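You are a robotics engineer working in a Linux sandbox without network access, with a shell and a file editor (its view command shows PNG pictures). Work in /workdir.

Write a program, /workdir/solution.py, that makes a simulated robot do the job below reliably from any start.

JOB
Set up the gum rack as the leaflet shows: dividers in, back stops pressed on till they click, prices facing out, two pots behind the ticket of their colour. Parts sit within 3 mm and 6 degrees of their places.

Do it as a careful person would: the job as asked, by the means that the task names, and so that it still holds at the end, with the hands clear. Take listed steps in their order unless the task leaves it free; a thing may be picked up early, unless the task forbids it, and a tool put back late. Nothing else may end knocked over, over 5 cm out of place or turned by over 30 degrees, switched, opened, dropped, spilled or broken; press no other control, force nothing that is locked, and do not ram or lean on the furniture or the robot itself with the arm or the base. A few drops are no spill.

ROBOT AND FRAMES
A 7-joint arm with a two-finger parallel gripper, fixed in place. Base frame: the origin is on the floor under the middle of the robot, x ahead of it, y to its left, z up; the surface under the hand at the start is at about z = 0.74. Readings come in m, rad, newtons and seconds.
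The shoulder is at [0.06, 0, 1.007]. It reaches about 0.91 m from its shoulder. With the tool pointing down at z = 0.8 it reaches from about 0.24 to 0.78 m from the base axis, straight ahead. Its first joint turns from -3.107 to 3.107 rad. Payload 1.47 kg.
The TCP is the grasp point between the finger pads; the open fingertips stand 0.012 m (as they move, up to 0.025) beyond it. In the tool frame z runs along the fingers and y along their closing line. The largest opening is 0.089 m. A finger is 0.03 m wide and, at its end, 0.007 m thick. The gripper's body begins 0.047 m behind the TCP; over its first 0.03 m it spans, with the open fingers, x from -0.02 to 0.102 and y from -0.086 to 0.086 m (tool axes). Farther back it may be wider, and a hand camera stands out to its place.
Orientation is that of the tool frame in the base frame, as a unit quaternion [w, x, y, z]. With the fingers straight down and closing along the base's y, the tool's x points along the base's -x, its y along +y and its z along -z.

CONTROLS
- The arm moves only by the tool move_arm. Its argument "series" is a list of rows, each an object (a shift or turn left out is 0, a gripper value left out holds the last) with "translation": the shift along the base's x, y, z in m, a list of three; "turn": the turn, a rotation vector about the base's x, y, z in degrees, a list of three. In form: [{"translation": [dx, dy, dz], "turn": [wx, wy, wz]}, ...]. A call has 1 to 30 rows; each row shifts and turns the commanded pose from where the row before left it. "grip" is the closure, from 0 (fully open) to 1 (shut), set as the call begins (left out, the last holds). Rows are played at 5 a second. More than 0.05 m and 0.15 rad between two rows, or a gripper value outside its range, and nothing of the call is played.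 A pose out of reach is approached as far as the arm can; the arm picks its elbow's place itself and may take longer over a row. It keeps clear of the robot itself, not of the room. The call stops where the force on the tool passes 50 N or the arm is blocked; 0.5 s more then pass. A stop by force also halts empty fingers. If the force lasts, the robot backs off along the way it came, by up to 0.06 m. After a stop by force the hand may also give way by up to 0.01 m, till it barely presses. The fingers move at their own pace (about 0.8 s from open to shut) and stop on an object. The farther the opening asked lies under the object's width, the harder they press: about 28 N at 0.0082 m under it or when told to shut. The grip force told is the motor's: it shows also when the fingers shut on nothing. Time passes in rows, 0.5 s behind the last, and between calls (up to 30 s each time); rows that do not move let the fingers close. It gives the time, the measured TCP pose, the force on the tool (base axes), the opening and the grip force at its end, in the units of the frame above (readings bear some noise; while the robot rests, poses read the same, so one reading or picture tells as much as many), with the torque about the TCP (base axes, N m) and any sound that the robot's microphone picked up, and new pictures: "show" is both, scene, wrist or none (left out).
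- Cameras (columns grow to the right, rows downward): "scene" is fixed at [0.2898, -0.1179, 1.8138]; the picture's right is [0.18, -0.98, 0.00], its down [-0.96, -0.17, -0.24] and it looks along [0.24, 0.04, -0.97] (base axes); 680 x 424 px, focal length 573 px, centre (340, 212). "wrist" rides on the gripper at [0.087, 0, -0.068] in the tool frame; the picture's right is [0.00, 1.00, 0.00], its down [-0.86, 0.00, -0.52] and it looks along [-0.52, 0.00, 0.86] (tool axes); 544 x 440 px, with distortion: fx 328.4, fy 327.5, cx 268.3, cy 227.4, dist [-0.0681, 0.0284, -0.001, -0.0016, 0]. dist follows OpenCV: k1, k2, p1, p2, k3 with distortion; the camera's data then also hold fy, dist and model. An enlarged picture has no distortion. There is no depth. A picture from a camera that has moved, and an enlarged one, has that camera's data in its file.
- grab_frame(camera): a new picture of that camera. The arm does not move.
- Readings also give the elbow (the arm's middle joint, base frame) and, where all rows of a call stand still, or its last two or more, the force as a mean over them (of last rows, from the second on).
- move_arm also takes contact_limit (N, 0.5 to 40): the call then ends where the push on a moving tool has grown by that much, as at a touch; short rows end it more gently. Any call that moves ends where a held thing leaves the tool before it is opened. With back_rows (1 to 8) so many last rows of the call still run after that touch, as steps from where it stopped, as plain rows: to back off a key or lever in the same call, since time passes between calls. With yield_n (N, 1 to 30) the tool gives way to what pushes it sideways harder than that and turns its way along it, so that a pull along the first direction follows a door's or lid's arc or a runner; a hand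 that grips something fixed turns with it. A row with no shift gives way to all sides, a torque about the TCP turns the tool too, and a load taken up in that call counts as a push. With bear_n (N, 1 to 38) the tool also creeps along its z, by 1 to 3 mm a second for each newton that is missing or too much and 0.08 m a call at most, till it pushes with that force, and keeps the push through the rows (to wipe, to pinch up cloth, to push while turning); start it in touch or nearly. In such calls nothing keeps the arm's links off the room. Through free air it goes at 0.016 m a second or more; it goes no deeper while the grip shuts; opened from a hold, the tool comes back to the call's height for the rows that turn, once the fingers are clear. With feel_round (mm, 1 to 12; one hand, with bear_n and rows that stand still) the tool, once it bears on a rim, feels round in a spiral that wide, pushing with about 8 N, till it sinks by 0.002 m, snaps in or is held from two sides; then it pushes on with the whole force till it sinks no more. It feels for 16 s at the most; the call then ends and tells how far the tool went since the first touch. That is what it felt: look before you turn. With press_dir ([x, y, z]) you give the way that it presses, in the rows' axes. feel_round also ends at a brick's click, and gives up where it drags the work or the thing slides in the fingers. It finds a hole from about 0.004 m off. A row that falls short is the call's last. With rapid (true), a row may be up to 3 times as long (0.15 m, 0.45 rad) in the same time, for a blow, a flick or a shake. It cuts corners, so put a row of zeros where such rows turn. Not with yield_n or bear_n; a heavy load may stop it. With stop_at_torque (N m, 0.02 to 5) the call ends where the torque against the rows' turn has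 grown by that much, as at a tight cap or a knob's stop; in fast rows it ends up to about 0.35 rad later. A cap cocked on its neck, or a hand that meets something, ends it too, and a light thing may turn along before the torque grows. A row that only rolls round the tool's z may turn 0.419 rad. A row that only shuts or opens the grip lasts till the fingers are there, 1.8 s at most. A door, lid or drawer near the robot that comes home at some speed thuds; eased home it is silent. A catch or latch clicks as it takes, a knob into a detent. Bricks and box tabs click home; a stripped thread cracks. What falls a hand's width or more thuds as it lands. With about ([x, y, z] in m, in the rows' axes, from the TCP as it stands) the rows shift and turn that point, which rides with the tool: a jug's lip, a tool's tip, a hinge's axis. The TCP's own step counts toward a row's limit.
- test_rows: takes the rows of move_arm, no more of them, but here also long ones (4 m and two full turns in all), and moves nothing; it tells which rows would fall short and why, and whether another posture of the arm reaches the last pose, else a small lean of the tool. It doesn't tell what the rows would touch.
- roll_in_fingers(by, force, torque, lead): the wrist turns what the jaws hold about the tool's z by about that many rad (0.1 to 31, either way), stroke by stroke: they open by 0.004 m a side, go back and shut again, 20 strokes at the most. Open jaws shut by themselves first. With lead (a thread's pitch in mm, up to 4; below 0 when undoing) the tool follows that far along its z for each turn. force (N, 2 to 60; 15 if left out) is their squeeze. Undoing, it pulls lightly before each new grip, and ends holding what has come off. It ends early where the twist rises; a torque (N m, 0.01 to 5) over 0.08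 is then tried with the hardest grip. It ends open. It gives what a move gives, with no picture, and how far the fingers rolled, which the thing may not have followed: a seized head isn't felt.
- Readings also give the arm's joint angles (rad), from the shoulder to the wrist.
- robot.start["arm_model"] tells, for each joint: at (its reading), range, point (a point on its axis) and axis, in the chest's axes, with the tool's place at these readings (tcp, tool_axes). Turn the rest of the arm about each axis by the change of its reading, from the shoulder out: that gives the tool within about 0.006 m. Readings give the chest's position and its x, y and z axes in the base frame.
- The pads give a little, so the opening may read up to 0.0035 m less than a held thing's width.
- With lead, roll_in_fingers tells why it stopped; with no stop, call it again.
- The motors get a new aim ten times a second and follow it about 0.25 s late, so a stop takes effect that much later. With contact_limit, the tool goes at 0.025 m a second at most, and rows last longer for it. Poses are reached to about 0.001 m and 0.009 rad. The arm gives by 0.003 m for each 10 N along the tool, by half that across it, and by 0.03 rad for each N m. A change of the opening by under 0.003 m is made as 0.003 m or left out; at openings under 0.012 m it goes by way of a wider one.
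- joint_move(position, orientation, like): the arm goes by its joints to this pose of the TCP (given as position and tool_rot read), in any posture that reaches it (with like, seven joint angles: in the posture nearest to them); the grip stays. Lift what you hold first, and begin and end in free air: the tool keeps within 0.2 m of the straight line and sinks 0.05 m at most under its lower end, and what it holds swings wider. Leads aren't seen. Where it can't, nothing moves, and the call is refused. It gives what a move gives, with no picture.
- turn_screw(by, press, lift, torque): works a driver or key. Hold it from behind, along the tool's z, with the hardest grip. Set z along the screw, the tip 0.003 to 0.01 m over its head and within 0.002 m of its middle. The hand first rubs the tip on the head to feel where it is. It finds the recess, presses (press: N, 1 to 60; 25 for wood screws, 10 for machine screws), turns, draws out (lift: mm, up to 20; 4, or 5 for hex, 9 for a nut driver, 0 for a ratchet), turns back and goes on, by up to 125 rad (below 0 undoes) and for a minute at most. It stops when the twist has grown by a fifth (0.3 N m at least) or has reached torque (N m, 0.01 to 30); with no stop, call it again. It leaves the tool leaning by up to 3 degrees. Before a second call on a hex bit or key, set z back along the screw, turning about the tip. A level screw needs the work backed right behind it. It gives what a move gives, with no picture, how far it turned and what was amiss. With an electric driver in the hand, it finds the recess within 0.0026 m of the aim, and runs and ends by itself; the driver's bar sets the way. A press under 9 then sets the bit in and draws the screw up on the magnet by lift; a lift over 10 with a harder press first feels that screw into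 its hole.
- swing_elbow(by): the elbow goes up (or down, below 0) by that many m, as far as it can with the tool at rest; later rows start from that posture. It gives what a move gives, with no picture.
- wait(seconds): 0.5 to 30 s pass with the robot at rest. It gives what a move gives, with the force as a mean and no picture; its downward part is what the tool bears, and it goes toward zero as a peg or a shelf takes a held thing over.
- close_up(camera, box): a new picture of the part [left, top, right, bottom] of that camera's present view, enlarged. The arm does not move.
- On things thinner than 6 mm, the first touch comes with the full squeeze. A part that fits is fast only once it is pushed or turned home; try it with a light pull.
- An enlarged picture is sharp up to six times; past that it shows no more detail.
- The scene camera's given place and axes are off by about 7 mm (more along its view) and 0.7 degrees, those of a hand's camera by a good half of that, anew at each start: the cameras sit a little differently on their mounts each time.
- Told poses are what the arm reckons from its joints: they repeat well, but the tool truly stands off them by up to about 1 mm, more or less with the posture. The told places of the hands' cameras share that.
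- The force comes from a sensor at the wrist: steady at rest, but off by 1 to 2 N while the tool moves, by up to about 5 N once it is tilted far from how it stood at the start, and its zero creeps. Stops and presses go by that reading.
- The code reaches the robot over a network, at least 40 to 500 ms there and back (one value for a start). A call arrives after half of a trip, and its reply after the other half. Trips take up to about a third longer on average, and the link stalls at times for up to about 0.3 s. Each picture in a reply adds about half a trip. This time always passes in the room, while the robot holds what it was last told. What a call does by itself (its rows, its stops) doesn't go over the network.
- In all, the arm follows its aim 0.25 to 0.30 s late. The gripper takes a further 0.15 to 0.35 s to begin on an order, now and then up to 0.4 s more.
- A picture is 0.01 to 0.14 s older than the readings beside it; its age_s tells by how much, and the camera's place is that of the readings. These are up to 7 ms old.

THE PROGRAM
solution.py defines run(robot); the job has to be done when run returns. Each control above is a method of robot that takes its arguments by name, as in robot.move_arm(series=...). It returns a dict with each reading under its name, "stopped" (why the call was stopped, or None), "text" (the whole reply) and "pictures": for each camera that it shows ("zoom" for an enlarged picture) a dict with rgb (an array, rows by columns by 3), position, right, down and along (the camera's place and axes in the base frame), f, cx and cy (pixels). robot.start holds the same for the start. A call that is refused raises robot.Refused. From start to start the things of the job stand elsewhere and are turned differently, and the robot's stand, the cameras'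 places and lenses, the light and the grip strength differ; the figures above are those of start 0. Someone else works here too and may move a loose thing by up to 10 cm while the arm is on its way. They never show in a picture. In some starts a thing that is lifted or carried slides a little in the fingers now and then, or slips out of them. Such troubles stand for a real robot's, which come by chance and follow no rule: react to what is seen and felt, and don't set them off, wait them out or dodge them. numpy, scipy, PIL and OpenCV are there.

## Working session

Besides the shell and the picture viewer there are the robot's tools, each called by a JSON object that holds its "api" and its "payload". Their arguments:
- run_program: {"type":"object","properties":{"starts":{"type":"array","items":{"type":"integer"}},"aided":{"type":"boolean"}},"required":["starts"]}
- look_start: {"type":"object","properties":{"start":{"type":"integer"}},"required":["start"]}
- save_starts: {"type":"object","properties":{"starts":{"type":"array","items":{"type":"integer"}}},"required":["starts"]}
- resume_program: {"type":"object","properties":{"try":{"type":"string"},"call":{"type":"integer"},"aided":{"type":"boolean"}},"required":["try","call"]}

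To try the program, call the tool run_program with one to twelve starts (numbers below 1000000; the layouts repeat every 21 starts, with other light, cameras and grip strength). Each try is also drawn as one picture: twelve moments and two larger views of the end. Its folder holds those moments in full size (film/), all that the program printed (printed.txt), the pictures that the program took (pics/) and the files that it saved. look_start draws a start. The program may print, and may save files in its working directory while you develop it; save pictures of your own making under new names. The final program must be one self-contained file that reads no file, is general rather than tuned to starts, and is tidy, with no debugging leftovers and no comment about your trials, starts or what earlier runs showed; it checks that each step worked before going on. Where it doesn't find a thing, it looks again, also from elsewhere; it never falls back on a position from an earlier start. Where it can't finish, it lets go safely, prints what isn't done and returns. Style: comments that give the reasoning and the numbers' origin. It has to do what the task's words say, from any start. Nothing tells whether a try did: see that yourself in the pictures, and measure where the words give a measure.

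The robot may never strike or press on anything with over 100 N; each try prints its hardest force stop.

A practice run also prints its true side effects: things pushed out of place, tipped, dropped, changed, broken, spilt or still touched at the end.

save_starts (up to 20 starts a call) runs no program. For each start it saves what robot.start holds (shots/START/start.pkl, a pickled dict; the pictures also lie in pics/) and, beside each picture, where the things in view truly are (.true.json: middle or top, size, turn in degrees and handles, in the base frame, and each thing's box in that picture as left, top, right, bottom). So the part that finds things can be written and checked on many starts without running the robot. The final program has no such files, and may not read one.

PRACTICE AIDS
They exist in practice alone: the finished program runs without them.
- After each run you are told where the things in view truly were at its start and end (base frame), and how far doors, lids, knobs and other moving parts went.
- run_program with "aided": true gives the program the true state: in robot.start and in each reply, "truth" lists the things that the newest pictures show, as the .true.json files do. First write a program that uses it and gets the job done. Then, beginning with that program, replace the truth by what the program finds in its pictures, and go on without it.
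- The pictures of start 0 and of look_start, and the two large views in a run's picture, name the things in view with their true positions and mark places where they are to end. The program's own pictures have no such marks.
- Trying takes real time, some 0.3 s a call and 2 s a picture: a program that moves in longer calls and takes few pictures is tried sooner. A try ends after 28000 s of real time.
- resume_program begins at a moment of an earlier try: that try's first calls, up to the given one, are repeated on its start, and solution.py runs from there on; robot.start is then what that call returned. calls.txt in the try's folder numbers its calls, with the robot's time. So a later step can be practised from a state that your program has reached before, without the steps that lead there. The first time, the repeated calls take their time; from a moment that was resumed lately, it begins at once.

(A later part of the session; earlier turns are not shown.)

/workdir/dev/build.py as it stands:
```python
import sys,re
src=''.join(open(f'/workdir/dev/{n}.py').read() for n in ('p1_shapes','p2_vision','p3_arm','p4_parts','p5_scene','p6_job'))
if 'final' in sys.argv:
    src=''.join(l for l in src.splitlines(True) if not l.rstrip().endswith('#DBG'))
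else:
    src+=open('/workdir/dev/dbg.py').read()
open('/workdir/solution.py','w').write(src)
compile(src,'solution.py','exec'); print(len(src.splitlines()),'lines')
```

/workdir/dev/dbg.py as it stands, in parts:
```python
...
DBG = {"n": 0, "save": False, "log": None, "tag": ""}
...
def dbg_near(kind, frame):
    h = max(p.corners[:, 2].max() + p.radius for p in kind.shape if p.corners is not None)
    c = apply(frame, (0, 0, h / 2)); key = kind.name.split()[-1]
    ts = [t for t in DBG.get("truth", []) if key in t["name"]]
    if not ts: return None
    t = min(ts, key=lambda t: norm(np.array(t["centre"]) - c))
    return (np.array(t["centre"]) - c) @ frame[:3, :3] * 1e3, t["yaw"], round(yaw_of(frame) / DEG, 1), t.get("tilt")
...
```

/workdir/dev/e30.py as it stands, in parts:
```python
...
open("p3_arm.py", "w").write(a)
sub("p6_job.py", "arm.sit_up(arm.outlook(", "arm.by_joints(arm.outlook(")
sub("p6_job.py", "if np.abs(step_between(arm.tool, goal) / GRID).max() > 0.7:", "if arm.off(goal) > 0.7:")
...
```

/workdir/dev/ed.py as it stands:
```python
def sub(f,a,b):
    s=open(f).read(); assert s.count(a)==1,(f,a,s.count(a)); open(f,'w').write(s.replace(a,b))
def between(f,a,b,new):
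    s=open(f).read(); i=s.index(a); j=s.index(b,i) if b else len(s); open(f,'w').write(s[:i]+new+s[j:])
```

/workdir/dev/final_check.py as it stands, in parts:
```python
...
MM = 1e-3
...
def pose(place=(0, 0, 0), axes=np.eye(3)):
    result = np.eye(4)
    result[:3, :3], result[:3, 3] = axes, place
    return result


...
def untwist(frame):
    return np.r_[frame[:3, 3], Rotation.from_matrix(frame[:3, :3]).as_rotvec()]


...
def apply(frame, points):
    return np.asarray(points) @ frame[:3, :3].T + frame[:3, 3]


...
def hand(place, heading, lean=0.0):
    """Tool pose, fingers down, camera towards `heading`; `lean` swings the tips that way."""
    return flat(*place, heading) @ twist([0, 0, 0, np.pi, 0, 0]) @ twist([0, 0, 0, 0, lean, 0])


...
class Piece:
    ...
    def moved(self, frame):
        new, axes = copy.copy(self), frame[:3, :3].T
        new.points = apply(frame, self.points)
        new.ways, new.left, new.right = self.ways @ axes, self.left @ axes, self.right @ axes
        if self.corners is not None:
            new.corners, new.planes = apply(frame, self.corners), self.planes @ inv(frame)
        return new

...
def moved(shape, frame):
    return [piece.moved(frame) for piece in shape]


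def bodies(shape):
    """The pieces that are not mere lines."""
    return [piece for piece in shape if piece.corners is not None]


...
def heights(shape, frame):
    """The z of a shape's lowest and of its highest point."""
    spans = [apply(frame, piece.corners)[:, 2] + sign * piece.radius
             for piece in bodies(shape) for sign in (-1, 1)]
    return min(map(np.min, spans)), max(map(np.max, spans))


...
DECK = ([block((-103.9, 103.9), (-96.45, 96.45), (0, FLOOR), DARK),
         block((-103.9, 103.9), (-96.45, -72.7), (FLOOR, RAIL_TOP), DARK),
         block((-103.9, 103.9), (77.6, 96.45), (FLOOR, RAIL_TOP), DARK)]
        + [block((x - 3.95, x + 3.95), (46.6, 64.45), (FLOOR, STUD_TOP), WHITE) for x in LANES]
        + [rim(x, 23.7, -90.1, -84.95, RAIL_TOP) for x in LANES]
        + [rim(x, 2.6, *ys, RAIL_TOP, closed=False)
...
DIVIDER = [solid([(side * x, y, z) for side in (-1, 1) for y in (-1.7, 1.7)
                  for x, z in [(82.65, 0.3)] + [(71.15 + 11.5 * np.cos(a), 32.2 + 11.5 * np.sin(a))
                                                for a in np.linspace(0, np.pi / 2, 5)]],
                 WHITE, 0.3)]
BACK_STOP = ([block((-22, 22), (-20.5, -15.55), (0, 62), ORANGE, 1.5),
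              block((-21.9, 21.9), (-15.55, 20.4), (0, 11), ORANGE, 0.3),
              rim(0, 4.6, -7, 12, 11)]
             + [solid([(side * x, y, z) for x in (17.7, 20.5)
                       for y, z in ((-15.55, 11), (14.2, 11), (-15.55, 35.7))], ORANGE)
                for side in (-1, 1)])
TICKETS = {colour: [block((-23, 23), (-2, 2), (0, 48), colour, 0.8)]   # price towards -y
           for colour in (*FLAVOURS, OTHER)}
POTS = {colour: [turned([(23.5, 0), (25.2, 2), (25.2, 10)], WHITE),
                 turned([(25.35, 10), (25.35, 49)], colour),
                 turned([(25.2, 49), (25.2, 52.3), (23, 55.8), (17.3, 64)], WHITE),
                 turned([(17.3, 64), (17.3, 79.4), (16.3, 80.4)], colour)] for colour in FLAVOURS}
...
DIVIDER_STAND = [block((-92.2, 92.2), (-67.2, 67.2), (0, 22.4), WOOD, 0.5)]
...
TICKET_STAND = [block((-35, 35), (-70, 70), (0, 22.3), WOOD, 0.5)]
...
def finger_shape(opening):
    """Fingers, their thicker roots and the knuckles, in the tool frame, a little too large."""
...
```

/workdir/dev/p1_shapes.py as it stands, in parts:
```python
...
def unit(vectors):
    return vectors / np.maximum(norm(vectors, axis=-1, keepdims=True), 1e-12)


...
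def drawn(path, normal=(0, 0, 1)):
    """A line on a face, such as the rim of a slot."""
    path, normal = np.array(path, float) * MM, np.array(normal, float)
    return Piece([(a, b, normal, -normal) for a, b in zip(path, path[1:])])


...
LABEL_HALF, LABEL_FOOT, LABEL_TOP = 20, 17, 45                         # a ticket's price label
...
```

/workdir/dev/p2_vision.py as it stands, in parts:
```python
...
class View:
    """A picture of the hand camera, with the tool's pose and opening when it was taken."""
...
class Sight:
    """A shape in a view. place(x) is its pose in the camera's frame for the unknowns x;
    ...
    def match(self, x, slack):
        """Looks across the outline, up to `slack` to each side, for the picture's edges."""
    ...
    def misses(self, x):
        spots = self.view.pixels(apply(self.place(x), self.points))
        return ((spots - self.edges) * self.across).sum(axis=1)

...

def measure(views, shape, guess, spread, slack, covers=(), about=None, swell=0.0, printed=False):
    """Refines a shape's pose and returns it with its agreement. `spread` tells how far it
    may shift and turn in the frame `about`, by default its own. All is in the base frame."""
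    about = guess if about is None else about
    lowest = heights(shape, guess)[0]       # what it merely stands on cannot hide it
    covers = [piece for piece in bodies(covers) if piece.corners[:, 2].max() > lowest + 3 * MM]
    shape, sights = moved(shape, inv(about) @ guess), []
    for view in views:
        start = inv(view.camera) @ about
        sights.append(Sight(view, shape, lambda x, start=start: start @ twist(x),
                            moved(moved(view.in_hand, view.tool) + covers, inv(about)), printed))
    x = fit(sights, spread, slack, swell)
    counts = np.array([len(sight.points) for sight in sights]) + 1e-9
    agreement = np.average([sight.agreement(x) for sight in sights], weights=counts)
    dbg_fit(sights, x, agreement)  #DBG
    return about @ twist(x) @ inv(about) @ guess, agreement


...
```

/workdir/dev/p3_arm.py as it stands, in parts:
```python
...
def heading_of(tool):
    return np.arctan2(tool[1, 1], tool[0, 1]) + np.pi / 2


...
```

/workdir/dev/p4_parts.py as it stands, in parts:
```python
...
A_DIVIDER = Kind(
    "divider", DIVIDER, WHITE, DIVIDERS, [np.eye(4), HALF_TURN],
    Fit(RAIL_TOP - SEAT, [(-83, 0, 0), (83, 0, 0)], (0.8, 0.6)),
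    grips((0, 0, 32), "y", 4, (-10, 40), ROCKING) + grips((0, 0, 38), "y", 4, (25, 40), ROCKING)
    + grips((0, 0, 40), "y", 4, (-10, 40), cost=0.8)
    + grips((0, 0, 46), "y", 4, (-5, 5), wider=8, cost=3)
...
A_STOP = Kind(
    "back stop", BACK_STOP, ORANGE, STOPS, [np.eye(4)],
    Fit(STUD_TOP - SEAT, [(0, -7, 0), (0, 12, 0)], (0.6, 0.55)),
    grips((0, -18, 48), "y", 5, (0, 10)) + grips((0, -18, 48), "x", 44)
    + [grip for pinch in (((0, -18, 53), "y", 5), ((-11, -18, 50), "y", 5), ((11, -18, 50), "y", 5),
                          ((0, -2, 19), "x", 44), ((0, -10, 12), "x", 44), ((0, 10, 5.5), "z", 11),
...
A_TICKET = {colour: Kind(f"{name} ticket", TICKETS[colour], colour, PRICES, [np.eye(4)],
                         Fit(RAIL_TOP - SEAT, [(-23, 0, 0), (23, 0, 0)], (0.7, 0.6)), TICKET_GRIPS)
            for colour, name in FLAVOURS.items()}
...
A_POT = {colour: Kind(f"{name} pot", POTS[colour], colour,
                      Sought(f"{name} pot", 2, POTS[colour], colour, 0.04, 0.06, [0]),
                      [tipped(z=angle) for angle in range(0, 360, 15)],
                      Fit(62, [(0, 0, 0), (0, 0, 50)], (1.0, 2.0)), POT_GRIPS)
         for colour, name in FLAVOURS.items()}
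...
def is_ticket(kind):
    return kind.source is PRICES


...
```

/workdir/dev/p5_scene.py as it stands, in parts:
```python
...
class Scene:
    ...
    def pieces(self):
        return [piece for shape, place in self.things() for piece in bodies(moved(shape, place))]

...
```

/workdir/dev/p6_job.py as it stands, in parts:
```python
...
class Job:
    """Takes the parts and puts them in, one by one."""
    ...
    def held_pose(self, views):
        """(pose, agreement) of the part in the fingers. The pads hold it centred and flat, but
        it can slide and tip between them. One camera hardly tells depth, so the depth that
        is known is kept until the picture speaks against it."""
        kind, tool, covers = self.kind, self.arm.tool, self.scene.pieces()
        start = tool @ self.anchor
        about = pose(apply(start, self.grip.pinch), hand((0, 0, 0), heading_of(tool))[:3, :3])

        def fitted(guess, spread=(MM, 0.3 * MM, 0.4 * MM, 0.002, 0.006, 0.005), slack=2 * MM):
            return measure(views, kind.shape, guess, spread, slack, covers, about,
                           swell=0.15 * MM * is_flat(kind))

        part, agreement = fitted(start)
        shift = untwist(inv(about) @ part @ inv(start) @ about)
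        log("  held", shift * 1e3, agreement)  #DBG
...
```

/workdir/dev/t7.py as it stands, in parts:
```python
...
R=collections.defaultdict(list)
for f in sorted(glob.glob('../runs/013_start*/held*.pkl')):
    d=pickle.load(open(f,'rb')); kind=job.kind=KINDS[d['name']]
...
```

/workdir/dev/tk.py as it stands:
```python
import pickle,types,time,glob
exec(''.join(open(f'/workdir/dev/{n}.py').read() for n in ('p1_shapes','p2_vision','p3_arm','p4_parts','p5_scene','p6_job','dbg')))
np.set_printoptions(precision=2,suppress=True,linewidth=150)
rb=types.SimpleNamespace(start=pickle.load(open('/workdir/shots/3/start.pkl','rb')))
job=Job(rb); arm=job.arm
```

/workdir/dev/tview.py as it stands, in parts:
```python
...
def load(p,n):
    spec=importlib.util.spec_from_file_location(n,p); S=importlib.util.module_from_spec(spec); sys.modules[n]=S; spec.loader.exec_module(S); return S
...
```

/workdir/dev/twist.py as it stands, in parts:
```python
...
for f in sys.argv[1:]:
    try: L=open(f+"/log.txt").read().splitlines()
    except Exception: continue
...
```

View /tmp/m.png

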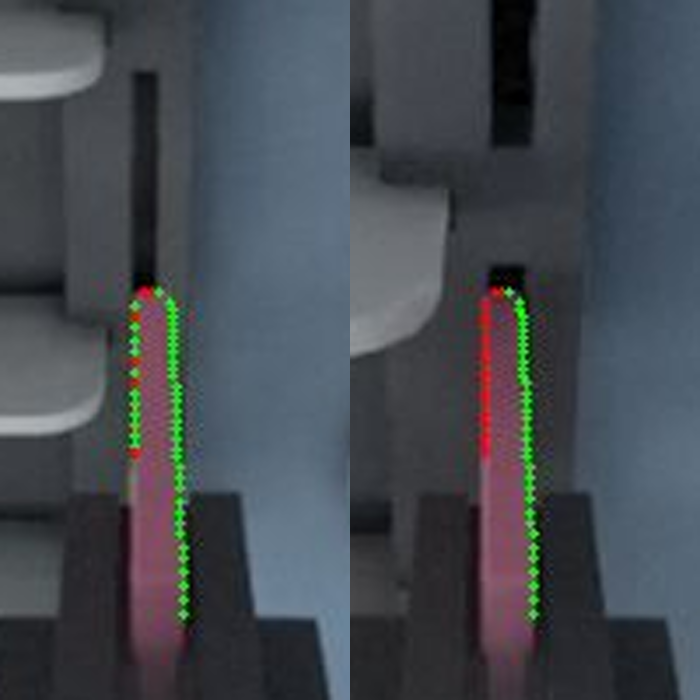

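```bash
cd /workdir/dev && cat theld2.py | cut -c1-200; nproc; ls ../runs/0[23]*/held*.pkl | wc -l; grep -c SLID ../runs/0[12]*/log.txt | grep -v ":0" | tr '\n' ' ' | sed 's/..\/runs\///g; s/\/log.txt//g'
```

```text
exec(open('/workdir/dev/tk.py').read())
import sys,collections
KINDS={k.name:k for k in [A_DIVIDER,A_STOP,*A_TICKET.values(),*A_POT.values()]}
shapes = [DECK, DIVIDER, BACK_STOP, DIVIDER_STAND, TICKET_STAND, *TICKETS.values(), *POTS.values()]
log=lambda *a:None
key=sys.argv[1]; caps=list(map(float,sys.argv[2:])); R=collections.defaultdict(list); names=[]
for f in sorted(glob.glob('/workdir/runs/*/held*.pkl'))[::-1]:
    try: d=pickle.load(open(f,'rb'))
    except Exception: continue
    if key not in d['name'] or 'pinch' not in d or 'things' not in d or not d['truth']: continue
    kind=KINDS[d['name']]
    views=[View(dict(p,rgb=cv2.imdecode(p['rgb'],1)),d['tool'],d['w'],d['mount'],g,moved(kind.shape,d['anchor'])) for p,g in zip(d['pics'],d['gain'])]
    for v in views: v.in_hand=finger_shape(d['w'])
    job.kind=kind; arm.tool=d['tool']; job.grip=types.SimpleNamespace(pinch=d['pinch']); job.scene.things=lambda:[(shapes[i],p) for i,p in d['things']]
    DBG['truth']=d['truth']; row=[]
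    for CAP in caps:
        job.anchor=d['anchor']; part,ag=job.held_pose(views); r=dbg_near(kind,part)
        row.append(None if r is None else np.r_[r[0],ag,untwist(inv(d['tool']@d['anchor'])@part)*1e3])
    if all(r is not None for r in row):
        names.append(f)
        for c,r in zip(caps,row): R[c].append(r)
    if len(names)>=260: break
base=np.array(R[caps[0]])
for c in caps:
    A=np.array(R[c]); ok=(np.abs(A[:,:3])<3).all(1); df=np.abs(A[:,4:]-base[:,4:])
    print(key,c,len(A),'bad',(~ok).sum(),'mean',A[ok,:3].mean(0),'std',A[ok,:3].std(0),'agree',np.percentile(A[:,3],(1,5,50)),'diff95',np.percentile(df,95,axis=0),'max',df.max(0))
    print('   worst',[(names[i][-24:],df[i,:3].max().round(1),A[i,:3].round(1).tolist(),base[i,:3].round(1).tolist()) for i in np.argsort(-df[:,:3].max(1))[:4] if df[i,:3].max()>0.5])
2
641
011_start22:3 011_start23:1 011_start28:1 011_start6:1 012_start21:2 012_start22:1 013_start42:2 013_start46:2 013_start47:3 013_start51:1 013_start52:4 014_start43:4 014_start44:1 014_start46:5 014_start52:3 015_start63:5 015_start64:8 015_start68:1 016_start66:1 017_start63:3 018_start70:1 018_start71:2 018_start72:1 018_start73:2 019_start84:2 019_start86:2 019_start87:2 021_start92:3 023_start110:1 024_start129:7 024_start133:3 024_start134:2 026_start12:3 027_start139:1 029_start19:1 
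```

```bash
cd /workdir/dev && cat tk.py | cut -c1-200; for r in 024_start129 024_start133 026_start12 030_start214 030_start222 029_start19 027_start139 021_start92; do echo "== $r"; grep "^take\|SLID\|  held\|^DONE\|TROUBLE" ../runs/$r/log.txt | grep -B2 -A2 SLID | cut -c1-62 | sed 's/0\.00/0/g' | head -24; done
```

```text
import pickle,types,time,glob
exec(''.join(open(f'/workdir/dev/{n}.py').read() for n in ('p1_shapes','p2_vision','p3_arm','p4_parts','p5_scene','p6_job','dbg')))
np.set_printoptions(precision=2,suppress=True,linewidth=150)
rb=types.SimpleNamespace(start=pickle.load(open('/workdir/shots/3/start.pkl','rb')))
job=Job(rb); arm=job.arm
== 024_start129
take back stop <496.9 528.0 739.3|-0.0 0.0 -98.0> grip <-0.0 -
  held [0.76 0 2.75 3.55 4.49 0.89] 0.80
  SLID [-0.10 0.05 3.96 -1.32 6.64 -4.03] 0.93
  held [0.08 0.04 -0.18 -1.30 1.84 -3.16] 0.92
DONE back stop [-0 0 0 0 -0 0]
--
take back stop <528.4 436.0 761.8|-76.0 64.7 76.0> grip <-24.3
  held [5.14 -0.03 -1.61 0.20 21.08 12.34] 0.38
  SLID [0.87 0.03 -0.68 -0.14 115.00 1.56] 0.79
  held [-0.33 0.10 -0 -0.02 0.66 -2.22] 0.86
take back stop <489.4 403.3 739.8|0.0 -0.0 -69.6> grip <-0.0 -
--
take mint ticket <637.9 374.0 750.1|0.5 -0.6 -93.4> grip <-0.0
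  held [2.19 0.27 0.26 -1.46 -0.33 0.43] 0.95
  SLID [-0.71 0.11 5.96 -1.12 -13.67 -0.65] 0.88
  held [2.33 0.25 0.26 0.74 1.46 -0.92] 0.94
  SLID [0.02 0.04 4.19 -0.42 13.23 -1.71] 0.90
  SLID [0.27 -0.08 11.12 -0.21 14.87 -0.31] 0.96
  held [0.17 -0.02 0.01 -0.49 0.23 -0.89] 0.77
  SLID [-1.37 -0.02 -3.41 -0.36 -26.22 -1.62] 0.91
  held [-0.53 -0.11 -0.04 0.74 -0.49 -0.29] 0.96
take mint ticket <619.1 98.7 758.5|-32.3 0.9 168.1> grip <-2.4
--
take mint pot <640.7 -403.9 739.4|0.0 0.0 150.0> grip <1.2 -0.
== 024_start133
take blueberry ticket <515.2 229.2 749.7|0.8 -0.7 -79.2> grip 
  held [0.37 -0.09 0.04 -0.37 0.01 2.55] 0.84
  SLID [0.45 -0.08 4.82 0.07 9.93 3.58] 0.92
  held [-0.04 -0.07 -0.01 -0.08 -0.36 2.82] 0.92
DONE blueberry ticket [-0.49 -0.06 -0.71 -1.10 -1.93 -2.84]
--
take peach pot <391.9 -370.2 739.1|0.0 -0.0 135.0> grip <-0.0 
  held [-0.10 -0.01 1.31 -0.41 4.71 0.65] 0.81
  SLID [0.73 -0.02 4.19 -1.30 -21.49 -0.50] 0.94
  held [-0.05 -0.03 -0.02 -1.70 0.28 0.05] 0.92
DONE peach pot [-0.12 -0.25 -0.11 -0.24 2.69 -0.56]
take blueberry pot <489.6 -423.0 739.0|0.0 0.0 135.0> grip <-0
  held [0.33 -0.03 1.20 0.47 7.78 0.65] 0.79
  SLID [0.82 -0.05 3.70 -0.59 -11.61 -0.20] 0.89
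  held [0.14 -0.05 0.19 -0.15 -2.77 -0.22] 0.93
DONE blueberry pot [-0.88 0.04 -0.11 -0.57 2.54 -0.40]
== 026_start12
take back stop <484.3 442.6 739.1|-0.0 -0.0 -64.9> grip <-0.0 
  held [0.68 -0.04 2.99 4.82 -7.81 0.92] 0.93
  SLID [-0.12 0.12 4.25 1.02 -7.61 -2.41] 0.94
  held [0.16 0.04 -0.35 2.23 2.60 -0.92] 0.96
DONE back stop [0 0 0 -0 0 0]
--
take mint ticket <503.7 338.6 749.6|0.6 -0.6 -103.8> grip <-0.
  held [2.29 -0.17 0.24 -1.10 2.16 -0.29] 0.70
  SLID [-0.09 0.07 4.85 -0.77 7.41 -2.38] 0.76
  held [-0.18 -0.15 -0.04 -0.06 1.02 -0.84] 0.85
DONE mint ticket [0.56 -0.05 -0.44 -5.12 4.47 1.30]
--
take blueberry ticket <457.3 350.2 749.5|0.8 -0.7 -104.0> grip
  held [2.00 -0.05 0.22 -0.78 1.62 -1.16] 0.93
  SLID [0.43 0.04 3.14 -0.39 3.56 -0.84] 0.94
  held [-0.10 -0.08 -0.02 0.23 0.14 -0.81] 0.93
DONE blueberry ticket [0.37 -0.02 0.07 -13.74 0.10 0.84]
== 030_start214
  held [-0.42 0.10 -0.04 0.75 -0.81 1.66] 0.77
  held [-0.20 -0.19 -0.04 1.60 -0.43 2.44] 0.77
  SLID [-0.69 -0.14 13.59 0.58 -8.47 -1.12] 0.85
  held [0.31 -0.23 0.03 0.20 0.50 -0.35] 0.72
  held [-1.01 -0.23 -0.10 1.84 -1.22 2.92] 0.78
  SLID [-1.09 -0.15 7.01 1.43 -3.21 -0.99] 0.92
  SLID [-1.42 -0.15 8.46 1.28 -22.15 -0.78] 0.95
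  held [-1.01 -0.19 -0.08 0.21 -0.75 1.65] 0.71
  held [0.45 -0.10 0.04 -0.05 1.18 -0.95] 0.74
== 030_start222
take back stop <770.4 380.8 739.2|-0.0 0.0 -68.9> grip <-0.0 -
  held [-0.47 0.10 -0.12 -0.31 -19.69 -0.16] 0.67
  SLID [3.41 0.08 -0.56 0.04 -103.69 -1.20] 0.74
  held [0.16 0.06 -0.14 0.32 -3.46 -2.10] 0.77
take back stop <482.0 450.8 739.5|-0.2 -0.0 -0.6> grip <0.0 -1
== 029_start19
  held [-0.57 -0.42 1.37 8.83 6.17 2.33] 0.82
  held [-0.33 -0.36 1.54 8.40 -3.92 2.63] 0.74
  SLID [-0.57 -0.02 4.53 0.60 -13.75 -1.69] 0.73
take back stop <551.1 373.6 739.7|-0.0 0.0 119.6> grip <0.0 -1
  held [-0.36 -0.13 0.24 -1.52 5.60 -1.27] 0.99
== 027_start139
take mint ticket <488.9 52.5 739.8|17.6 1.7 12.0> grip <0.0 0.
  held [0.48 -0.02 0.01 0.68 0.90 -3.23] 0.75
  SLID [-0.65 0.03 4.76 1.16 -33.50 -2.72] 0.82
  held [-0.01 0.08 -0.04 0.55 0.08 0.25] 0.99
take mint ticket <418.9 -160.7 803.0|-16.9 161.7 3.2> grip <-1
== 021_start92
take blueberry ticket <351.9 22.3 739.4|-0.0 0.0 -168.0> grip 
  held [2.36 0.04 0.30 0.30 1.95 0.44] 0.88
  SLID [0.82 0.06 1.94 0.43 16.96 0.50] 0.89
  held [0.05 -0 0 -0.02 0.43 -0.01] 0.81
  SLID [-0.02 -0 5.33 0.03 -14.40 0.23] 0.92
  held [0.14 0.01 0.02 -0.06 -0.30 0.41] 0.95
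  held [-1.80 -0.01 -0.22 -0.19 -1.72 0.40] 0.83
  SLID [-0.14 -0.02 -2.44 -0.27 -6.88 0.24] 0.92
  held [0.11 -0 0.01 -0.10 -0.13 0.24] 0.91
DONE blueberry ticket [-0.44 -0.01 -0.65 -31.99 -2.72 -3.90]
```

```bash
cd /workdir/dev && sed -n '/^class View/,/^def sample/p' p2_vision.py | head -60; cat > twz.py <<'EOF'
exec(open('/workdir/dev/tk.py').read())
import sys,collections
KINDS={k.name:k for k in [A_DIVIDER,A_STOP,*A_TICKET.values(),*A_POT.values()]}
log=lambda *a:None
for run in sorted(glob.glob('/workdir/runs/030_*')+glob.glob('/workdir/runs/02[6]_*')):
  for key in ('ticket','divider'):
    R=[]
    for f in sorted(glob.glob(run+'/held*.pkl')):
        d=pickle.load(open(f,'rb'))
        if key not in d['name']: continue
        kind=KINDS[d['name']]
        views=[View(dict(p,rgb=cv2.imdecode(p['rgb'],1)),d['tool'],d['w'],d['mount'],g,moved(kind.shape,d['anchor'])) for p,g in zip(d['pics'],d['gain'])]
        for v in views: v.in_hand=finger_shape(d['w'])
        start=d['tool']@d['anchor']; about=pose(apply(start,d['pinch']),hand((0,0,0),heading_of(d['tool']))[:3,:3])
        part,ag=measure(views[1:],kind.shape,start,(MM,0.3*MM,0.4*MM,0.002,0.006,0.005),2*MM,[],about,swell=0.15*MM)
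        if ag<0.8: continue
        row=[ag]
        for v in views:
            s=Sight(v,kind.shape,lambda x: inv(v.camera)@part,moved(v.in_hand,inv(part)@v.tool)); s.match(None,0.3*MM); m=s.misses(None)
            for sg in (-1,1):
                k=s.clear&(s.across[:,0]*sg>0.8); row.append(np.median(m[k]) if k.any() else np.nan)
        R.append(row)
    if R: print(run[-12:],key,len(R),'agree, wide L/R, zoom L/R',np.nanmedian(R,axis=0),np.nanstd(R,axis=0))
EOF
OMP_NUM_THREADS=1 python3 twz.py 2>&1 | grep -v Warn
```

```text
class View:
    """A picture of the hand camera, with the tool's pose and opening when it was taken."""

    def __init__(self, picture, tool, opening, mount, gain, load=()):
        self.tool, self.opening, self.camera = tool, opening, tool @ mount
        self.focal = np.array([picture["f"], picture.get("fy") or picture["f"]])
        self.middle = np.array([picture["cx"], picture["cy"]])
        self.lens = picture.get("dist")
        rgb = picture["rgb"].astype(np.float32)
        self.size = np.array(rgb.shape[1::-1])
        # The root evens out the noise, so that edges on the black deck count as well.
        self.tones = cv2.GaussianBlur(np.sqrt(rgb * gain.astype(np.float32) + 4), (0, 0), 0.7)
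        hsv = cv2.cvtColor(np.maximum(self.tones ** 2 - 4, 0) / 255, cv2.COLOR_RGB2HSV)
        self.labels = np.zeros(rgb.shape[:2], np.uint8)
        for label, ranges in COLOURS.items():
            low, high = np.array(ranges, float).T
            self.labels[cv2.inRange(hsv, low, high) > 0] = label
        # What is in the way in front of the camera, in the tool frame, and where that shows.
        self.in_hand = finger_shape(opening) + list(load)
        self.blanked = self.blank(self.labels, moved(self.in_hand, tool))
        self.rgb, self.picture, self.gain = picture["rgb"], picture, gain  #DBG

    @property
    def eye(self):
        return self.camera[:3, 3]

    def pixels(self, points):
        """Where points given in the camera's frame show."""
        ray = np.clip(points[..., :2] / np.maximum(points[..., 2:], 1e-3), -1.5, 1.5)
        if self.lens is not None:
            k1, k2, p1, p2, k3 = self.lens
            x, y = ray[..., 0], ray[..., 1]
            r = x * x + y * y
            scale = 1 + r * (k1 + r * (k2 + r * k3))
            ray = np.stack([x * scale + 2 * p1 * x * y + p2 * (r + 2 * x * x),
                            y * scale + p1 * (r + 2 * y * y) + 2 * p2 * x * y], axis=-1)
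        return ray * self.focal + self.middle

    def blank(self, labels, shape):
        """A copy of the labels with UNSEEN wherever a shape in the base frame shows."""
        labels, to_camera = labels.copy(), inv(self.camera)
        for piece in bodies(shape):
            points = apply(to_camera, np.vstack([piece.corners, piece.points]))
            points = points[points[:, 2] > 0.01]
            if len(points):
                hull = cv2.convexHull(self.pixels(points).round().astype(np.int32))
                cv2.fillConvexPoly(labels, hull, UNSEEN)
                cv2.polylines(labels, [hull], True, UNSEEN, 7)
        return labels

    def labels_at(self, points, ignoring=()):
        """The colour labels at points in the base frame; UNSEEN behind the hand, and where
        the pieces to be ignored show."""
        labels = self.blank(self.blanked, ignoring)
        spots = self.pixels(apply(inv(self.camera), points)).round().astype(int)
        inside = ((spots >= 0) & (spots < self.size)).all(axis=-1)
        spots = np.clip(spots, 0, self.size - 1)
        return np.where(inside, labels[spots[..., 1], spots[..., 0]], UNSEEN).astype(np.uint8)


/026_start12 ticket 6 agree, wide L/R, zoom L/R [ 1.   -0.38  0.15 -0.15 -0.  ] [0.01 0.69 0.3  0.64 0.95]
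/026_start12 divider 8 agree, wide L/R, zoom L/R [ 1.   -0.55  0.17 -0.3  -0.3 ] [0.   0.03 0.08 0.08 0.11]
/026_start13 ticket 6 agree, wide L/R, zoom L/R [ 1.   -0.83 -0.08 -0.4  -0.43] [0.   0.36 0.08 0.29 0.24]
/026_start13 divider 8 agree, wide L/R, zoom L/R [ 1.   -0.4   0.21 -0.25 -0.25] [0.   0.06 0.05 0.1  0.09]
/030_start19 ticket 6 agree, wide L/R, zoom L/R [ 1.   -0.57 -0.08 -0.45 -0.35] [0.03 0.41 0.28 0.41 0.32]
/030_start19 divider 8 agree, wide L/R, zoom L/R [ 1.   -0.61  0.05 -0.33 -0.35] [0.   0.03 0.01 0.06 0.07]
030_start214 ticket 8 agree, wide L/R, zoom L/R [ 0.9  -0.39  0.16 -0.16 -0.2 ] [0.07 0.22 0.41 0.53 0.53]
030_start214 divider 8 agree, wide L/R, zoom L/R [ 1.   -0.8   0.02 -0.54 -0.55] [0.   0.07 0.18 0.09 0.08]
030_start215 ticket 15 agree, wide L/R, zoom L/R [ 1.   -1.09 -0.38 -1.2  -0.9 ] [0.08 0.26 0.27 0.31 0.2 ]
030_start215 divider 8 agree, wide L/R, zoom L/R [ 1.   -0.67  0.03 -0.46 -0.43] [0.   0.14 0.1  0.11 0.1 ]
030_start216 ticket 6 agree, wide L/R, zoom L/R [ 1.   -0.84 -0.09 -0.54 -0.57] [0.01 0.59 0.28 0.42 0.58]
030_start216 divider 8 agree, wide L/R, zoom L/R [ 1.   -0.75 -0.03 -0.44 -0.47] [0.02 0.21 0.33 0.73 0.7 ]
030_start222 ticket 6 agree, wide L/R, zoom L/R [ 1.   -0.69 -0.13 -0.57 -0.62] [0.01 0.38 0.13 0.12 0.26]
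030_start222 divider 8 agree, wide L/R, zoom L/R [ 1.   -0.77  0.39 -0.17 -0.23] [0.   0.15 0.14 0.09 0.11]
```

```bash
cd /workdir/dev && cp p6_job.py /tmp/p6_old.py && cp p2_vision.py /tmp/p2_old.py && grep -n '"cx"\|\.middle' p*.py | cut -c1-140 && cat > e32.py <<'EOF'
from ed import sub
sub("p2_vision.py", '''        self.middle = np.array([picture["cx"], picture["cy"]])
''', '''        self.middle = np.array([picture["cx"], picture["cy"]]) - 0.5    # told from a pixel's corner
''')
sub("p6_job.py", '''        kind, tool, covers = self.kind, self.arm.tool, self.scene.pieces()
        start = tool @ self.anchor
''', '''        kind, tool = self.kind, self.arm.tool
        start = tool @ self.anchor
        # A guess must not gain by sinking out of sight into what lies below.
        covers = higher_than(self.scene.pieces(), heights(kind.shape, start)[0])
''')
sub("p2_vision.py", '''    lowest = heights(shape, guess)[0]       # what it merely stands on cannot hide it
    covers = [piece for piece in bodies(covers) if piece.corners[:, 2].max() > lowest + 3 * MM]
''', '''    covers = higher_than(covers, heights(shape, guess)[0])      # what it stands on cannot hide it
''')
sub("p2_vision.py", '''def measure(views, shape,''', '''def higher_than(pieces, level):
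    return [piece for piece in bodies(pieces) if piece.corners[:, 2].max() > level + 3 * MM]


def measure(views, shape,''')
EOF
python3 e32.py && python3 build.py && cat > theld3.py <<'EOF'
import sys,pickle,types,time,glob
ver=sys.argv[1]
files={n:f'/workdir/dev/{n}.py' for n in ('p1_shapes','p2_vision','p3_arm','p4_parts','p5_scene','p6_job','dbg')}
if ver=='old': files['p2_vision']='/tmp/p2_old.py'; files['p6_job']='/tmp/p6_old.py'
exec(''.join(open(f).read() for f in files.values()))
rb=types.SimpleNamespace(start=pickle.load(open('/workdir/shots/3/start.pkl','rb')))
job=Job(rb); arm=job.arm
KINDS={k.name:k for k in [A_DIVIDER,A_STOP,*A_TICKET.values(),*A_POT.values()]}
shapes = [DECK, DIVIDER, BACK_STOP, DIVIDER_STAND, TICKET_STAND, *TICKETS.values(), *POTS.values()]
log=lambda *a:None
out={}
for f in sorted(glob.glob('/workdir/runs/*/held*.pkl'))[::-1]:
    try: d=pickle.load(open(f,'rb'))
    except Exception: continue
    if not any(k in d['name'] for k in sys.argv[2].split(',')) or 'pinch' not in d or 'things' not in d: continue
    kind=KINDS[d['name']]
    views=[View(dict(p,rgb=cv2.imdecode(p['rgb'],1)),d['tool'],d['w'],d['mount'],g,moved(kind.shape,d['anchor'])) for p,g in zip(d['pics'],d['gain'])]
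    for v in views: v.in_hand=finger_shape(d['w'])
    job.kind=kind; arm.tool=d['tool']; job.grip=types.SimpleNamespace(pinch=d['pinch']); job.scene.things=lambda:[(shapes[i],p) for i,p in d['things']]
    DBG['truth']=d['truth']
    job.anchor=d['anchor']; part,ag=job.held_pose(views); r=dbg_near(kind,part) if d['truth'] else None
    out[f[14:]]=dict(name=d['name'],ag=ag,slid=untwist(inv(d['anchor'])@job.anchor)*1e3,err=None if r is None else r[0],z=d['tool'][2,3])
    if len(out)>=int(sys.argv[3]): break
pickle.dump(out,open(f'/tmp/held_{ver}.pkl','wb'))
EOF
export OMP_NUM_THREADS=1 OPENBLAS_NUM_THREADS=1; time (python3 theld3.py old ticket,divider,stop,pot 700 & python3 theld3.py new ticket,divider,stop,pot 700; wait)
```

```text
p2_vision.py:35:        self.middle = np.array([picture["cx"], picture["cy"]])
p2_vision.py:65:        return ray * self.focal + self.middle
p3_arm.py:97:            spot = point[:2] / point[2] * wide["f"] + (wide["cx"], wide["cy"])
2458 lines
real	2m30.200s
user	4m39.318s
sys	0m2.192s
```

```bash
cd /workdir/dev && cat > theld4.py <<'EOF'
import pickle,numpy as np
np.set_printoptions(precision=1,suppress=True,linewidth=150)
o,n=(pickle.load(open(f'/tmp/held_{v}.pkl','rb')) for v in ('old','new'))
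for key in ('ticket','divider','stop','pot'):
    ks=[k for k in o if key in o[k]['name'] and k in n]
    for nm,d in (('old',o),('new',n)):
        E=np.array([d[k]['err'] for k in ks if d[k]['err'] is not None]); ok=(np.abs(E)<3).all(1)
        print(key,nm,len(ks),'agree',np.round(np.percentile([d[k]['ag'] for k in ks],(5,25,50))*100),'slid',sum(np.abs(d[k]['slid']).max()>0.01 for k in ks),'err bad',(~ok).sum(),'of',len(E),(E[ok].std(0)*10))
for k in o:
    if k in n and np.abs(o[k]['slid'][:3]-n[k]['slid'][:3]).max()>2:
        print(k[:-4],o[k]['name'][-6:],"z%.0f"%(o[k]['z']*1e3),'old',o[k]['slid'][[0,2,4]],"%.2f"%o[k]['ag'],o[k]['err'],'new',n[k]['slid'][[0,2,4]],"%.2f"%n[k]['ag'],n[k]['err'])
EOF
python3 theld4.py | sed 's/  */ /g' | cut -c1-150
```

```text
ticket old 191 agree [78. 92. 96.] slid 19 err bad 6 of 146 [ 5.9 4.7 11. ]
ticket new 191 agree [83. 94. 98.] slid 20 err bad 7 of 146 [ 6.2 4.7 11. ]
divider old 139 agree [ 97. 99. 100.] slid 1 err bad 3 of 99 [6.2 5.8 7.2]
divider new 139 agree [ 97. 100. 100.] slid 1 err bad 2 of 99 [6.6 5.9 7.5]
stop old 116 agree [77. 93. 98.] slid 5 err bad 17 of 78 [7.2 5.3 6.1]
stop new 116 agree [80. 95. 98.] slid 8 err bad 17 of 78 [7.5 5.6 6.4]
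pot old 254 agree [81. 88. 91.] slid 9 err bad 0 of 190 [9.5 5.5 6.6]
pot new 254 agree [83. 90. 93.] slid 13 err bad 1 of 190 [9.5 5.6 6.3]
030_start215/held027 ticket z909 old [ 7.6 5.8 -255.8] 0.73 None new [-0. 0. -0.] 0.80 None
030_start215/held026 ticket z822 old [ 0.8 -9.3 -9.5] 0.98 None new [-0. 0. 0.] 0.94 None
030_start215/held024 ticket z830 old [ 0. -2.9 0.8] 0.98 None new [ 0.4 -5. 1.5] 0.96 None
030_start215/held022 ticket z822 old [ 0.2 -7.8 -2.9] 1.00 None new [ 0. 0. -0.] 0.93 None
030_start215/held020 ticket z818 old [-0.1 -8.1 2.1] 0.98 None new [ 0. 0. -0.] 0.97 None
030_start214/held019 ticket z915 old [-0. 0. 0.] 0.71 None new [ 11.2 5.5 -299.2] 0.84 None
030_start214/held018 ticket z830 old [ 2. -8.5 -21.6] 0.95 None new [ 0.4 -5.9 9.9] 0.90 None
030_start214/held017 ticket z906 old [ 0. 0. -0.] 0.72 None new [ 7.3 5.5 -192. ] 0.77 None
030_start214/held016 ticket z818 old [ 0.7 -13.6 -8.4] 0.85 None new [ 4. -8.9 -48. ] 0.88 None
030_start19/held013 k stop z908 old [0. 0. 0.] 0.78 None new [ 1.2 -5. -14.1] 0.77 None
027_start139/held001 ticket z899 old [-2.1 -4.8 33.1] 0.82 [1.9 0.5 5.4] new [-0. 0. 0.] 0.85 [0.4 0.5 0.6]
026_start12/held017 ticket z893 old [-0.1 -4.8 7.3] 0.76 [ 0.5 0.1 -1.1] new [ 22.6 10.6 -664.2] 0.83 [-12.9 0.1 -4.4]
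024_start129/held023 ticket z893 old [0. 0. 0.] 0.89 [-0.4 -0.4 0.5] new [ 4. -2.9 -75.3] 0.92 [-2.3 -0.3 3.6]
024_start129/held021 ticket z911 old [ 2. 3.4 -26.3] 0.91 [-1.8 0.1 4.3] new [ 3.1 0.7 -35.2] 0.91 [-3.1 0.1 7. ]
024_start129/held020 ticket z823 old [ -1. -11.2 14.9] 0.96 [-0.8 -0. 8.6] new [ 0.3 -5.3 4.5] 0.89 [-1.5 -0.1 2.8]
023_start110/held001 ivider z892 old [ 1.5 -5.6 -4. ] 0.98 [1.2 0.1 5.7] new [ 1.9 -2.6 -9.6] 0.99 [1.1 0.1 2.7]
021_start92/held006 ticket z902 old [-0.6 -5.3 14. ] 0.92 [-1.1 -0. -2.7] new [ 1.8 -2.9 -25. ] 0.90 [-2.7 -0. -5. ]
```

```bash
cd /workdir/dev && sed -n '/^class Piece/,/^def moved/p' p1_shapes.py | head -110; grep -n "TICKET\|LABEL" p1_shapes.py | head; sed -n '/^LABEL/,/^$/p' p1_shapes.py | head -20
```

```text
class Piece:
    """Points along edges, each with the edge's way and the normals of its two faces."""

    def __init__(self, edges, colour=OTHER, corners=None, planes=None, radius=0.0):
        self.colour, self.corners, self.planes, self.radius = colour, corners, planes, radius
        rows = []
        for start, end, left, right in edges:
            count = int(np.clip(norm(end - start) / (1.5 * MM), 3, 50))
            rows += [(start + (end - start) * (i + 0.5) / count, unit(end - start), left, right)
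                     for i in range(count)]
        self.points, self.ways, self.left, self.right = np.array(rows).transpose(1, 0, 2)

    def moved(self, frame):
        new, axes = copy.copy(self), frame[:3, :3].T
        new.points = apply(frame, self.points)
        new.ways, new.left, new.right = self.ways @ axes, self.left @ axes, self.right @ axes
        if self.corners is not None:
            new.corners, new.planes = apply(frame, self.corners), self.planes @ inv(frame)
        return new

    def hides(self, points, eye, margin):
        """Which of the lines from the points to the eye pass through this piece."""
        if self.planes is None:
            return np.zeros(len(points), bool)
        normals = self.planes[:, :3].T
        rate = (eye - points) @ normals
        cut = (self.radius + margin - points @ normals - self.planes[:, 3]) / (rate + 1e-12)
        enter = np.where(rate < 0, cut, 0).max(axis=1, initial=0)
        return enter < np.where(rate >= 0, cut, 1).min(axis=1, initial=1)


def solid(corners, colour, radius=0.0):
    """The convex body round the corners, grown by `radius` (which rounds its edges)."""
    corners = np.array(corners, float) * MM
    hull = ConvexHull(corners)
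    normals, edges = hull.equations[:, :3], []
    for face, neighbours in enumerate(hull.neighbors):
        for k, other in enumerate(neighbours):
            if other > face and normals[face] @ normals[other] < 0.99999:
                edges.append((*corners[np.delete(hull.simplices[face], k)],
                              normals[face], normals[other]))
    return Piece(edges, colour, corners, np.unique(hull.equations.round(7), axis=0), radius * MM)


def block(xs, ys, zs, colour, radius=0.0):
    spans = [(min(span) + radius, max(span) - radius) for span in (xs, ys, zs)]
    return solid(list(itertools.product(*spans)), colour, radius)


def turned(profile, colour):
    """A round body from (radius, height) pairs."""
    angles = np.arange(0, 360, 10) * DEG
    return solid([(r * np.cos(a), r * np.sin(a), z) for r, z in profile for a in angles], colour)


def drawn(path, normal=(0, 0, 1)):
    """A line on a face, such as the rim of a slot."""
    path, normal = np.array(path, float) * MM, np.array(normal, float)
    return Piece([(a, b, normal, -normal) for a, b in zip(path, path[1:])])


def rim(x, half, y_from, y_to, z, closed=True):
    path = [(x - half, y_from, z), (x - half, y_to, z), (x + half, y_to, z), (x + half, y_from, z)]
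    return drawn(path + path[:1] * closed)


def moved(shape, frame):
247:TICKETS = {colour: [block((-23, 23), (-2, 2), (0, 48), colour, 0.8)]   # price towards -y
254:LABEL_HALF, LABEL_FOOT, LABEL_TOP = 20, 17, 45                         # a ticket's price label
259:TICKET_STAND = [block((-35, 35), (-70, 70), (0, 22.3), WOOD, 0.5)]
260:TICKET_SLOTS = [flat(0, y * MM, 10 * MM) for y in (-48, 0, 48)]
LABEL_HALF, LABEL_FOOT, LABEL_TOP = 20, 17, 45                         # a ticket's price label
```

```bash
cd /workdir/dev && cp p6_job.py /tmp/p6_old.py && cp p2_vision.py /tmp/p2_old.py && sed -n 244,256p p1_shapes.py && cat > e33.py <<'EOF'
from ed import sub
sub("p1_shapes.py", '''LABEL_HALF, LABEL_FOOT''', '''# Seen edge on, a ticket is a strip in which only its rounded corners tell a slide from a tilt.
TICKET_CORNERS = [drawn([(x, y, z) for y in (-1.2, -0.4, 0.4, 1.2)], unit(np.array([x, 0, z - 24])))
                  for x in (-22.7, 22.7) for z in (0.3, 47.7)]
LABEL_HALF, LABEL_FOOT''')
sub("p6_job.py", '''        kind, tool = self.kind, self.arm.tool
''', '''        kind, tool = self.kind, self.arm.tool
        shape = kind.shape + TICKET_CORNERS * is_ticket(kind)
''')
sub("p6_job.py", '''            return measure(views, kind.shape, guess, spread, slack, covers, about,
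''', '''            return measure(views, shape, guess, spread, slack, covers, about,
''')
EOF
python3 e33.py && python3 build.py; export OMP_NUM_THREADS=1 OPENBLAS_NUM_THREADS=1; (python3 theld3.py old ticket 700 & python3 theld3.py new ticket 700; wait); sed -i "s/for key in ('ticket','divider','stop','pot'):/import sys\nfor key in sys.argv[1:]:/" theld4.py; python3 theld4.py ticket | sed 's/  */ /g' | cut -c1-150
```

```text
             + [solid([(side * x, y, z) for x in (17.7, 20.5)
                       for y, z in ((-15.55, 11), (14.2, 11), (-15.55, 35.7))], ORANGE)
                for side in (-1, 1)])
TICKETS = {colour: [block((-23, 23), (-2, 2), (0, 48), colour, 0.8)]   # price towards -y
           for colour in (*FLAVOURS, OTHER)}
POTS = {colour: [turned([(23.5, 0), (25.2, 2), (25.2, 10)], WHITE),
                 turned([(25.35, 10), (25.35, 49)], colour),
                 turned([(25.2, 49), (25.2, 52.3), (23, 55.8), (17.3, 64)], WHITE),
                 turned([(17.3, 64), (17.3, 79.4), (16.3, 80.4)], colour)] for colour in FLAVOURS}

LABEL_HALF, LABEL_FOOT, LABEL_TOP = 20, 17, 45                         # a ticket's price label

# The wooden stands in which dividers and tickets come, and their slots (12 mm deep).
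2462 lines
ticket old 317 agree [84. 94. 98.] slid 23 err bad 7 of 272 [ 6.2 5.1 10.4]
ticket new 317 agree [82. 91. 96.] slid 34 err bad 6 of 272 [7.4 5.1 9.6]
030_start215/held029 ticket z818 old [0. 0. 0.] 0.00 None new [ 35.8 32.2 -1479.4] 0.73 None
030_start215/held028 ticket z904 old [0. 0. 0.] 0.73 None new [-10. 3.4 314.2] 0.84 None
030_start215/held026 ticket z822 old [-0. 0. 0.] 0.94 None new [ 2.3 3.3 -53.6] 0.93 None
030_start215/held022 ticket z822 old [ 0. 0. -0.] 0.93 None new [ 1.6 2.2 -36. ] 0.94 None
030_start214/held020 ticket z838 old [-1.1 0.5 33.9] 0.74 None new [ 17. -3.7 -514.7] 0.89 None
030_start214/held017 ticket z906 old [ 7.3 5.5 -192. ] 0.77 None new [ 21. -5. -648.4] 0.81 None
030_start214/held016 ticket z818 old [ 4. -8.9 -48. ] 0.88 None new [-0. 0. 0.] 0.84 None
027_start139/held002 ticket z826 old [0. 0. 0.] 0.94 [ 2.1 -0.4 5.9] new [ 3. 5.7 -45.1] 0.98 [ 0.1 -0.6 0.3]
026_start12/held018 ticket z821 old [ 0. -0. 0.] 0.92 [ 1.2 -0.1 -2. ] new [ 1.6 -2.4 -5.3] 0.91 [-0. -0.1 0.4]
026_start12/held017 ticket z893 old [ 22.6 10.6 -664.2] 0.83 [-12.9 0.1 -4.4] new [-17.3 7.5 522.5] 0.73 [ 8.4 -0. -7.1]
024_start129/held023 ticket z893 old [ 4. -2.9 -75.3] 0.92 [-2.3 -0.3 3.6] new [0. 0. 0.] 0.94 [-0.5 -0.5 0.7]
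024_start129/held022 ticket z831 old [-0. 0. -0.] 0.91 [-2. 0. 5.5] new [-1.1 2.4 42.5] 0.95 [-1.4 -0. 3.1]
021_start92/held006 ticket z902 old [ 1.8 -2.9 -25. ] 0.90 [-2.7 -0. -5. ] new [ 3.9 -1.1 -71.3] 0.88 [-4.1 -0. -6.5]
021_start92/held005 ticket z900 old [ 2.5 -3.2 -33.1] 0.96 [-0.5 0.1 -1.5] new [-0.1 -3.4 16.5] 0.97 [-0.6 0.1 -1.1]
014_start46/held019 ticket z886 old [ 0. -2.2 0. ] 0.78 [-0. -0.7 1.6] new [-0. 0.1 0. ] 0.74 [-0.3 -1.1 -0.2]
014_start43/held017 ticket z893 old [ 1.4 -2.4 2. ] 0.86 [-1. 0.4 -2. ] new [0. 0. 0.] 0.80 [ 0.2 0.4 -4.5]
013_start52/held020 ticket z817 old [0. 0. 0.] 1.00 [ 2.1 0.2 -0.6] new [ 1.1 2.1 -16.5] 1.00 [ 1.5 0.2 -2.7]
```

```bash
cd /workdir/dev && cat > theld5.py <<'EOF'
exec(open('/workdir/dev/tk.py').read())
import sys
KINDS={k.name:k for k in [A_DIVIDER,A_STOP,*A_TICKET.values(),*A_POT.values()]}
ims=[]
for f in sys.argv[1:]:
    d=pickle.load(open('/workdir/runs/'+f+'.pkl','rb')); kind=KINDS[d['name']]
    views=[View(dict(p,rgb=cv2.imdecode(p['rgb'],1)),d['tool'],d['w'],d['mount'],g,moved(kind.shape,d['anchor'])) for p,g in zip(d['pics'],d['gain'])]
    for v in views: v.in_hand=finger_shape(d['w'])
    start=d['tool']@d['anchor']; about=pose(apply(start,d['pinch']),hand((0,0,0),heading_of(d['tool']))[:3,:3])
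    DBG['save']=True; DBG['tag']='/tmp/'; DBG['n']=0
    part,ag=measure(views,kind.shape+TICKET_CORNERS,start,(MM,0.3*MM,0.4*MM,0.002,0.006,0.005),2*MM,[],about,swell=0.15*MM)
    im=cv2.imread('/tmp/fit001.jpg')
    ims.append(np.hstack([cv2.resize(im[130:330,245:305],(201,669),interpolation=cv2.INTER_CUBIC),cv2.resize(im[:,544+225:544+315],(135,669),interpolation=cv2.INTER_CUBIC)]))
cv2.imwrite('/tmp/m.png',np.hstack(ims))
EOF
python3 theld5.py 030_start214/held015 030_start214/held016 026_start12/held017 014_start46/held019
```

```text
   fit 1 [-0.47 0.17 -0.17 0.72 2.40 1.53] agree 0.81 [71, 69]
   fit 1 [-0.20 -0.13 -0.30 1.59 6.76 2.82] agree 0.84 [71, 69]
   fit 1 [2.38 -0.13 0.43 -1.13 -5.06 0.55] agree 0.60 [60, 60]
   fit 1 [0.48 0.06 1.35 0.48 -12.84 10.69] agree 0.55 [124, 124]
```

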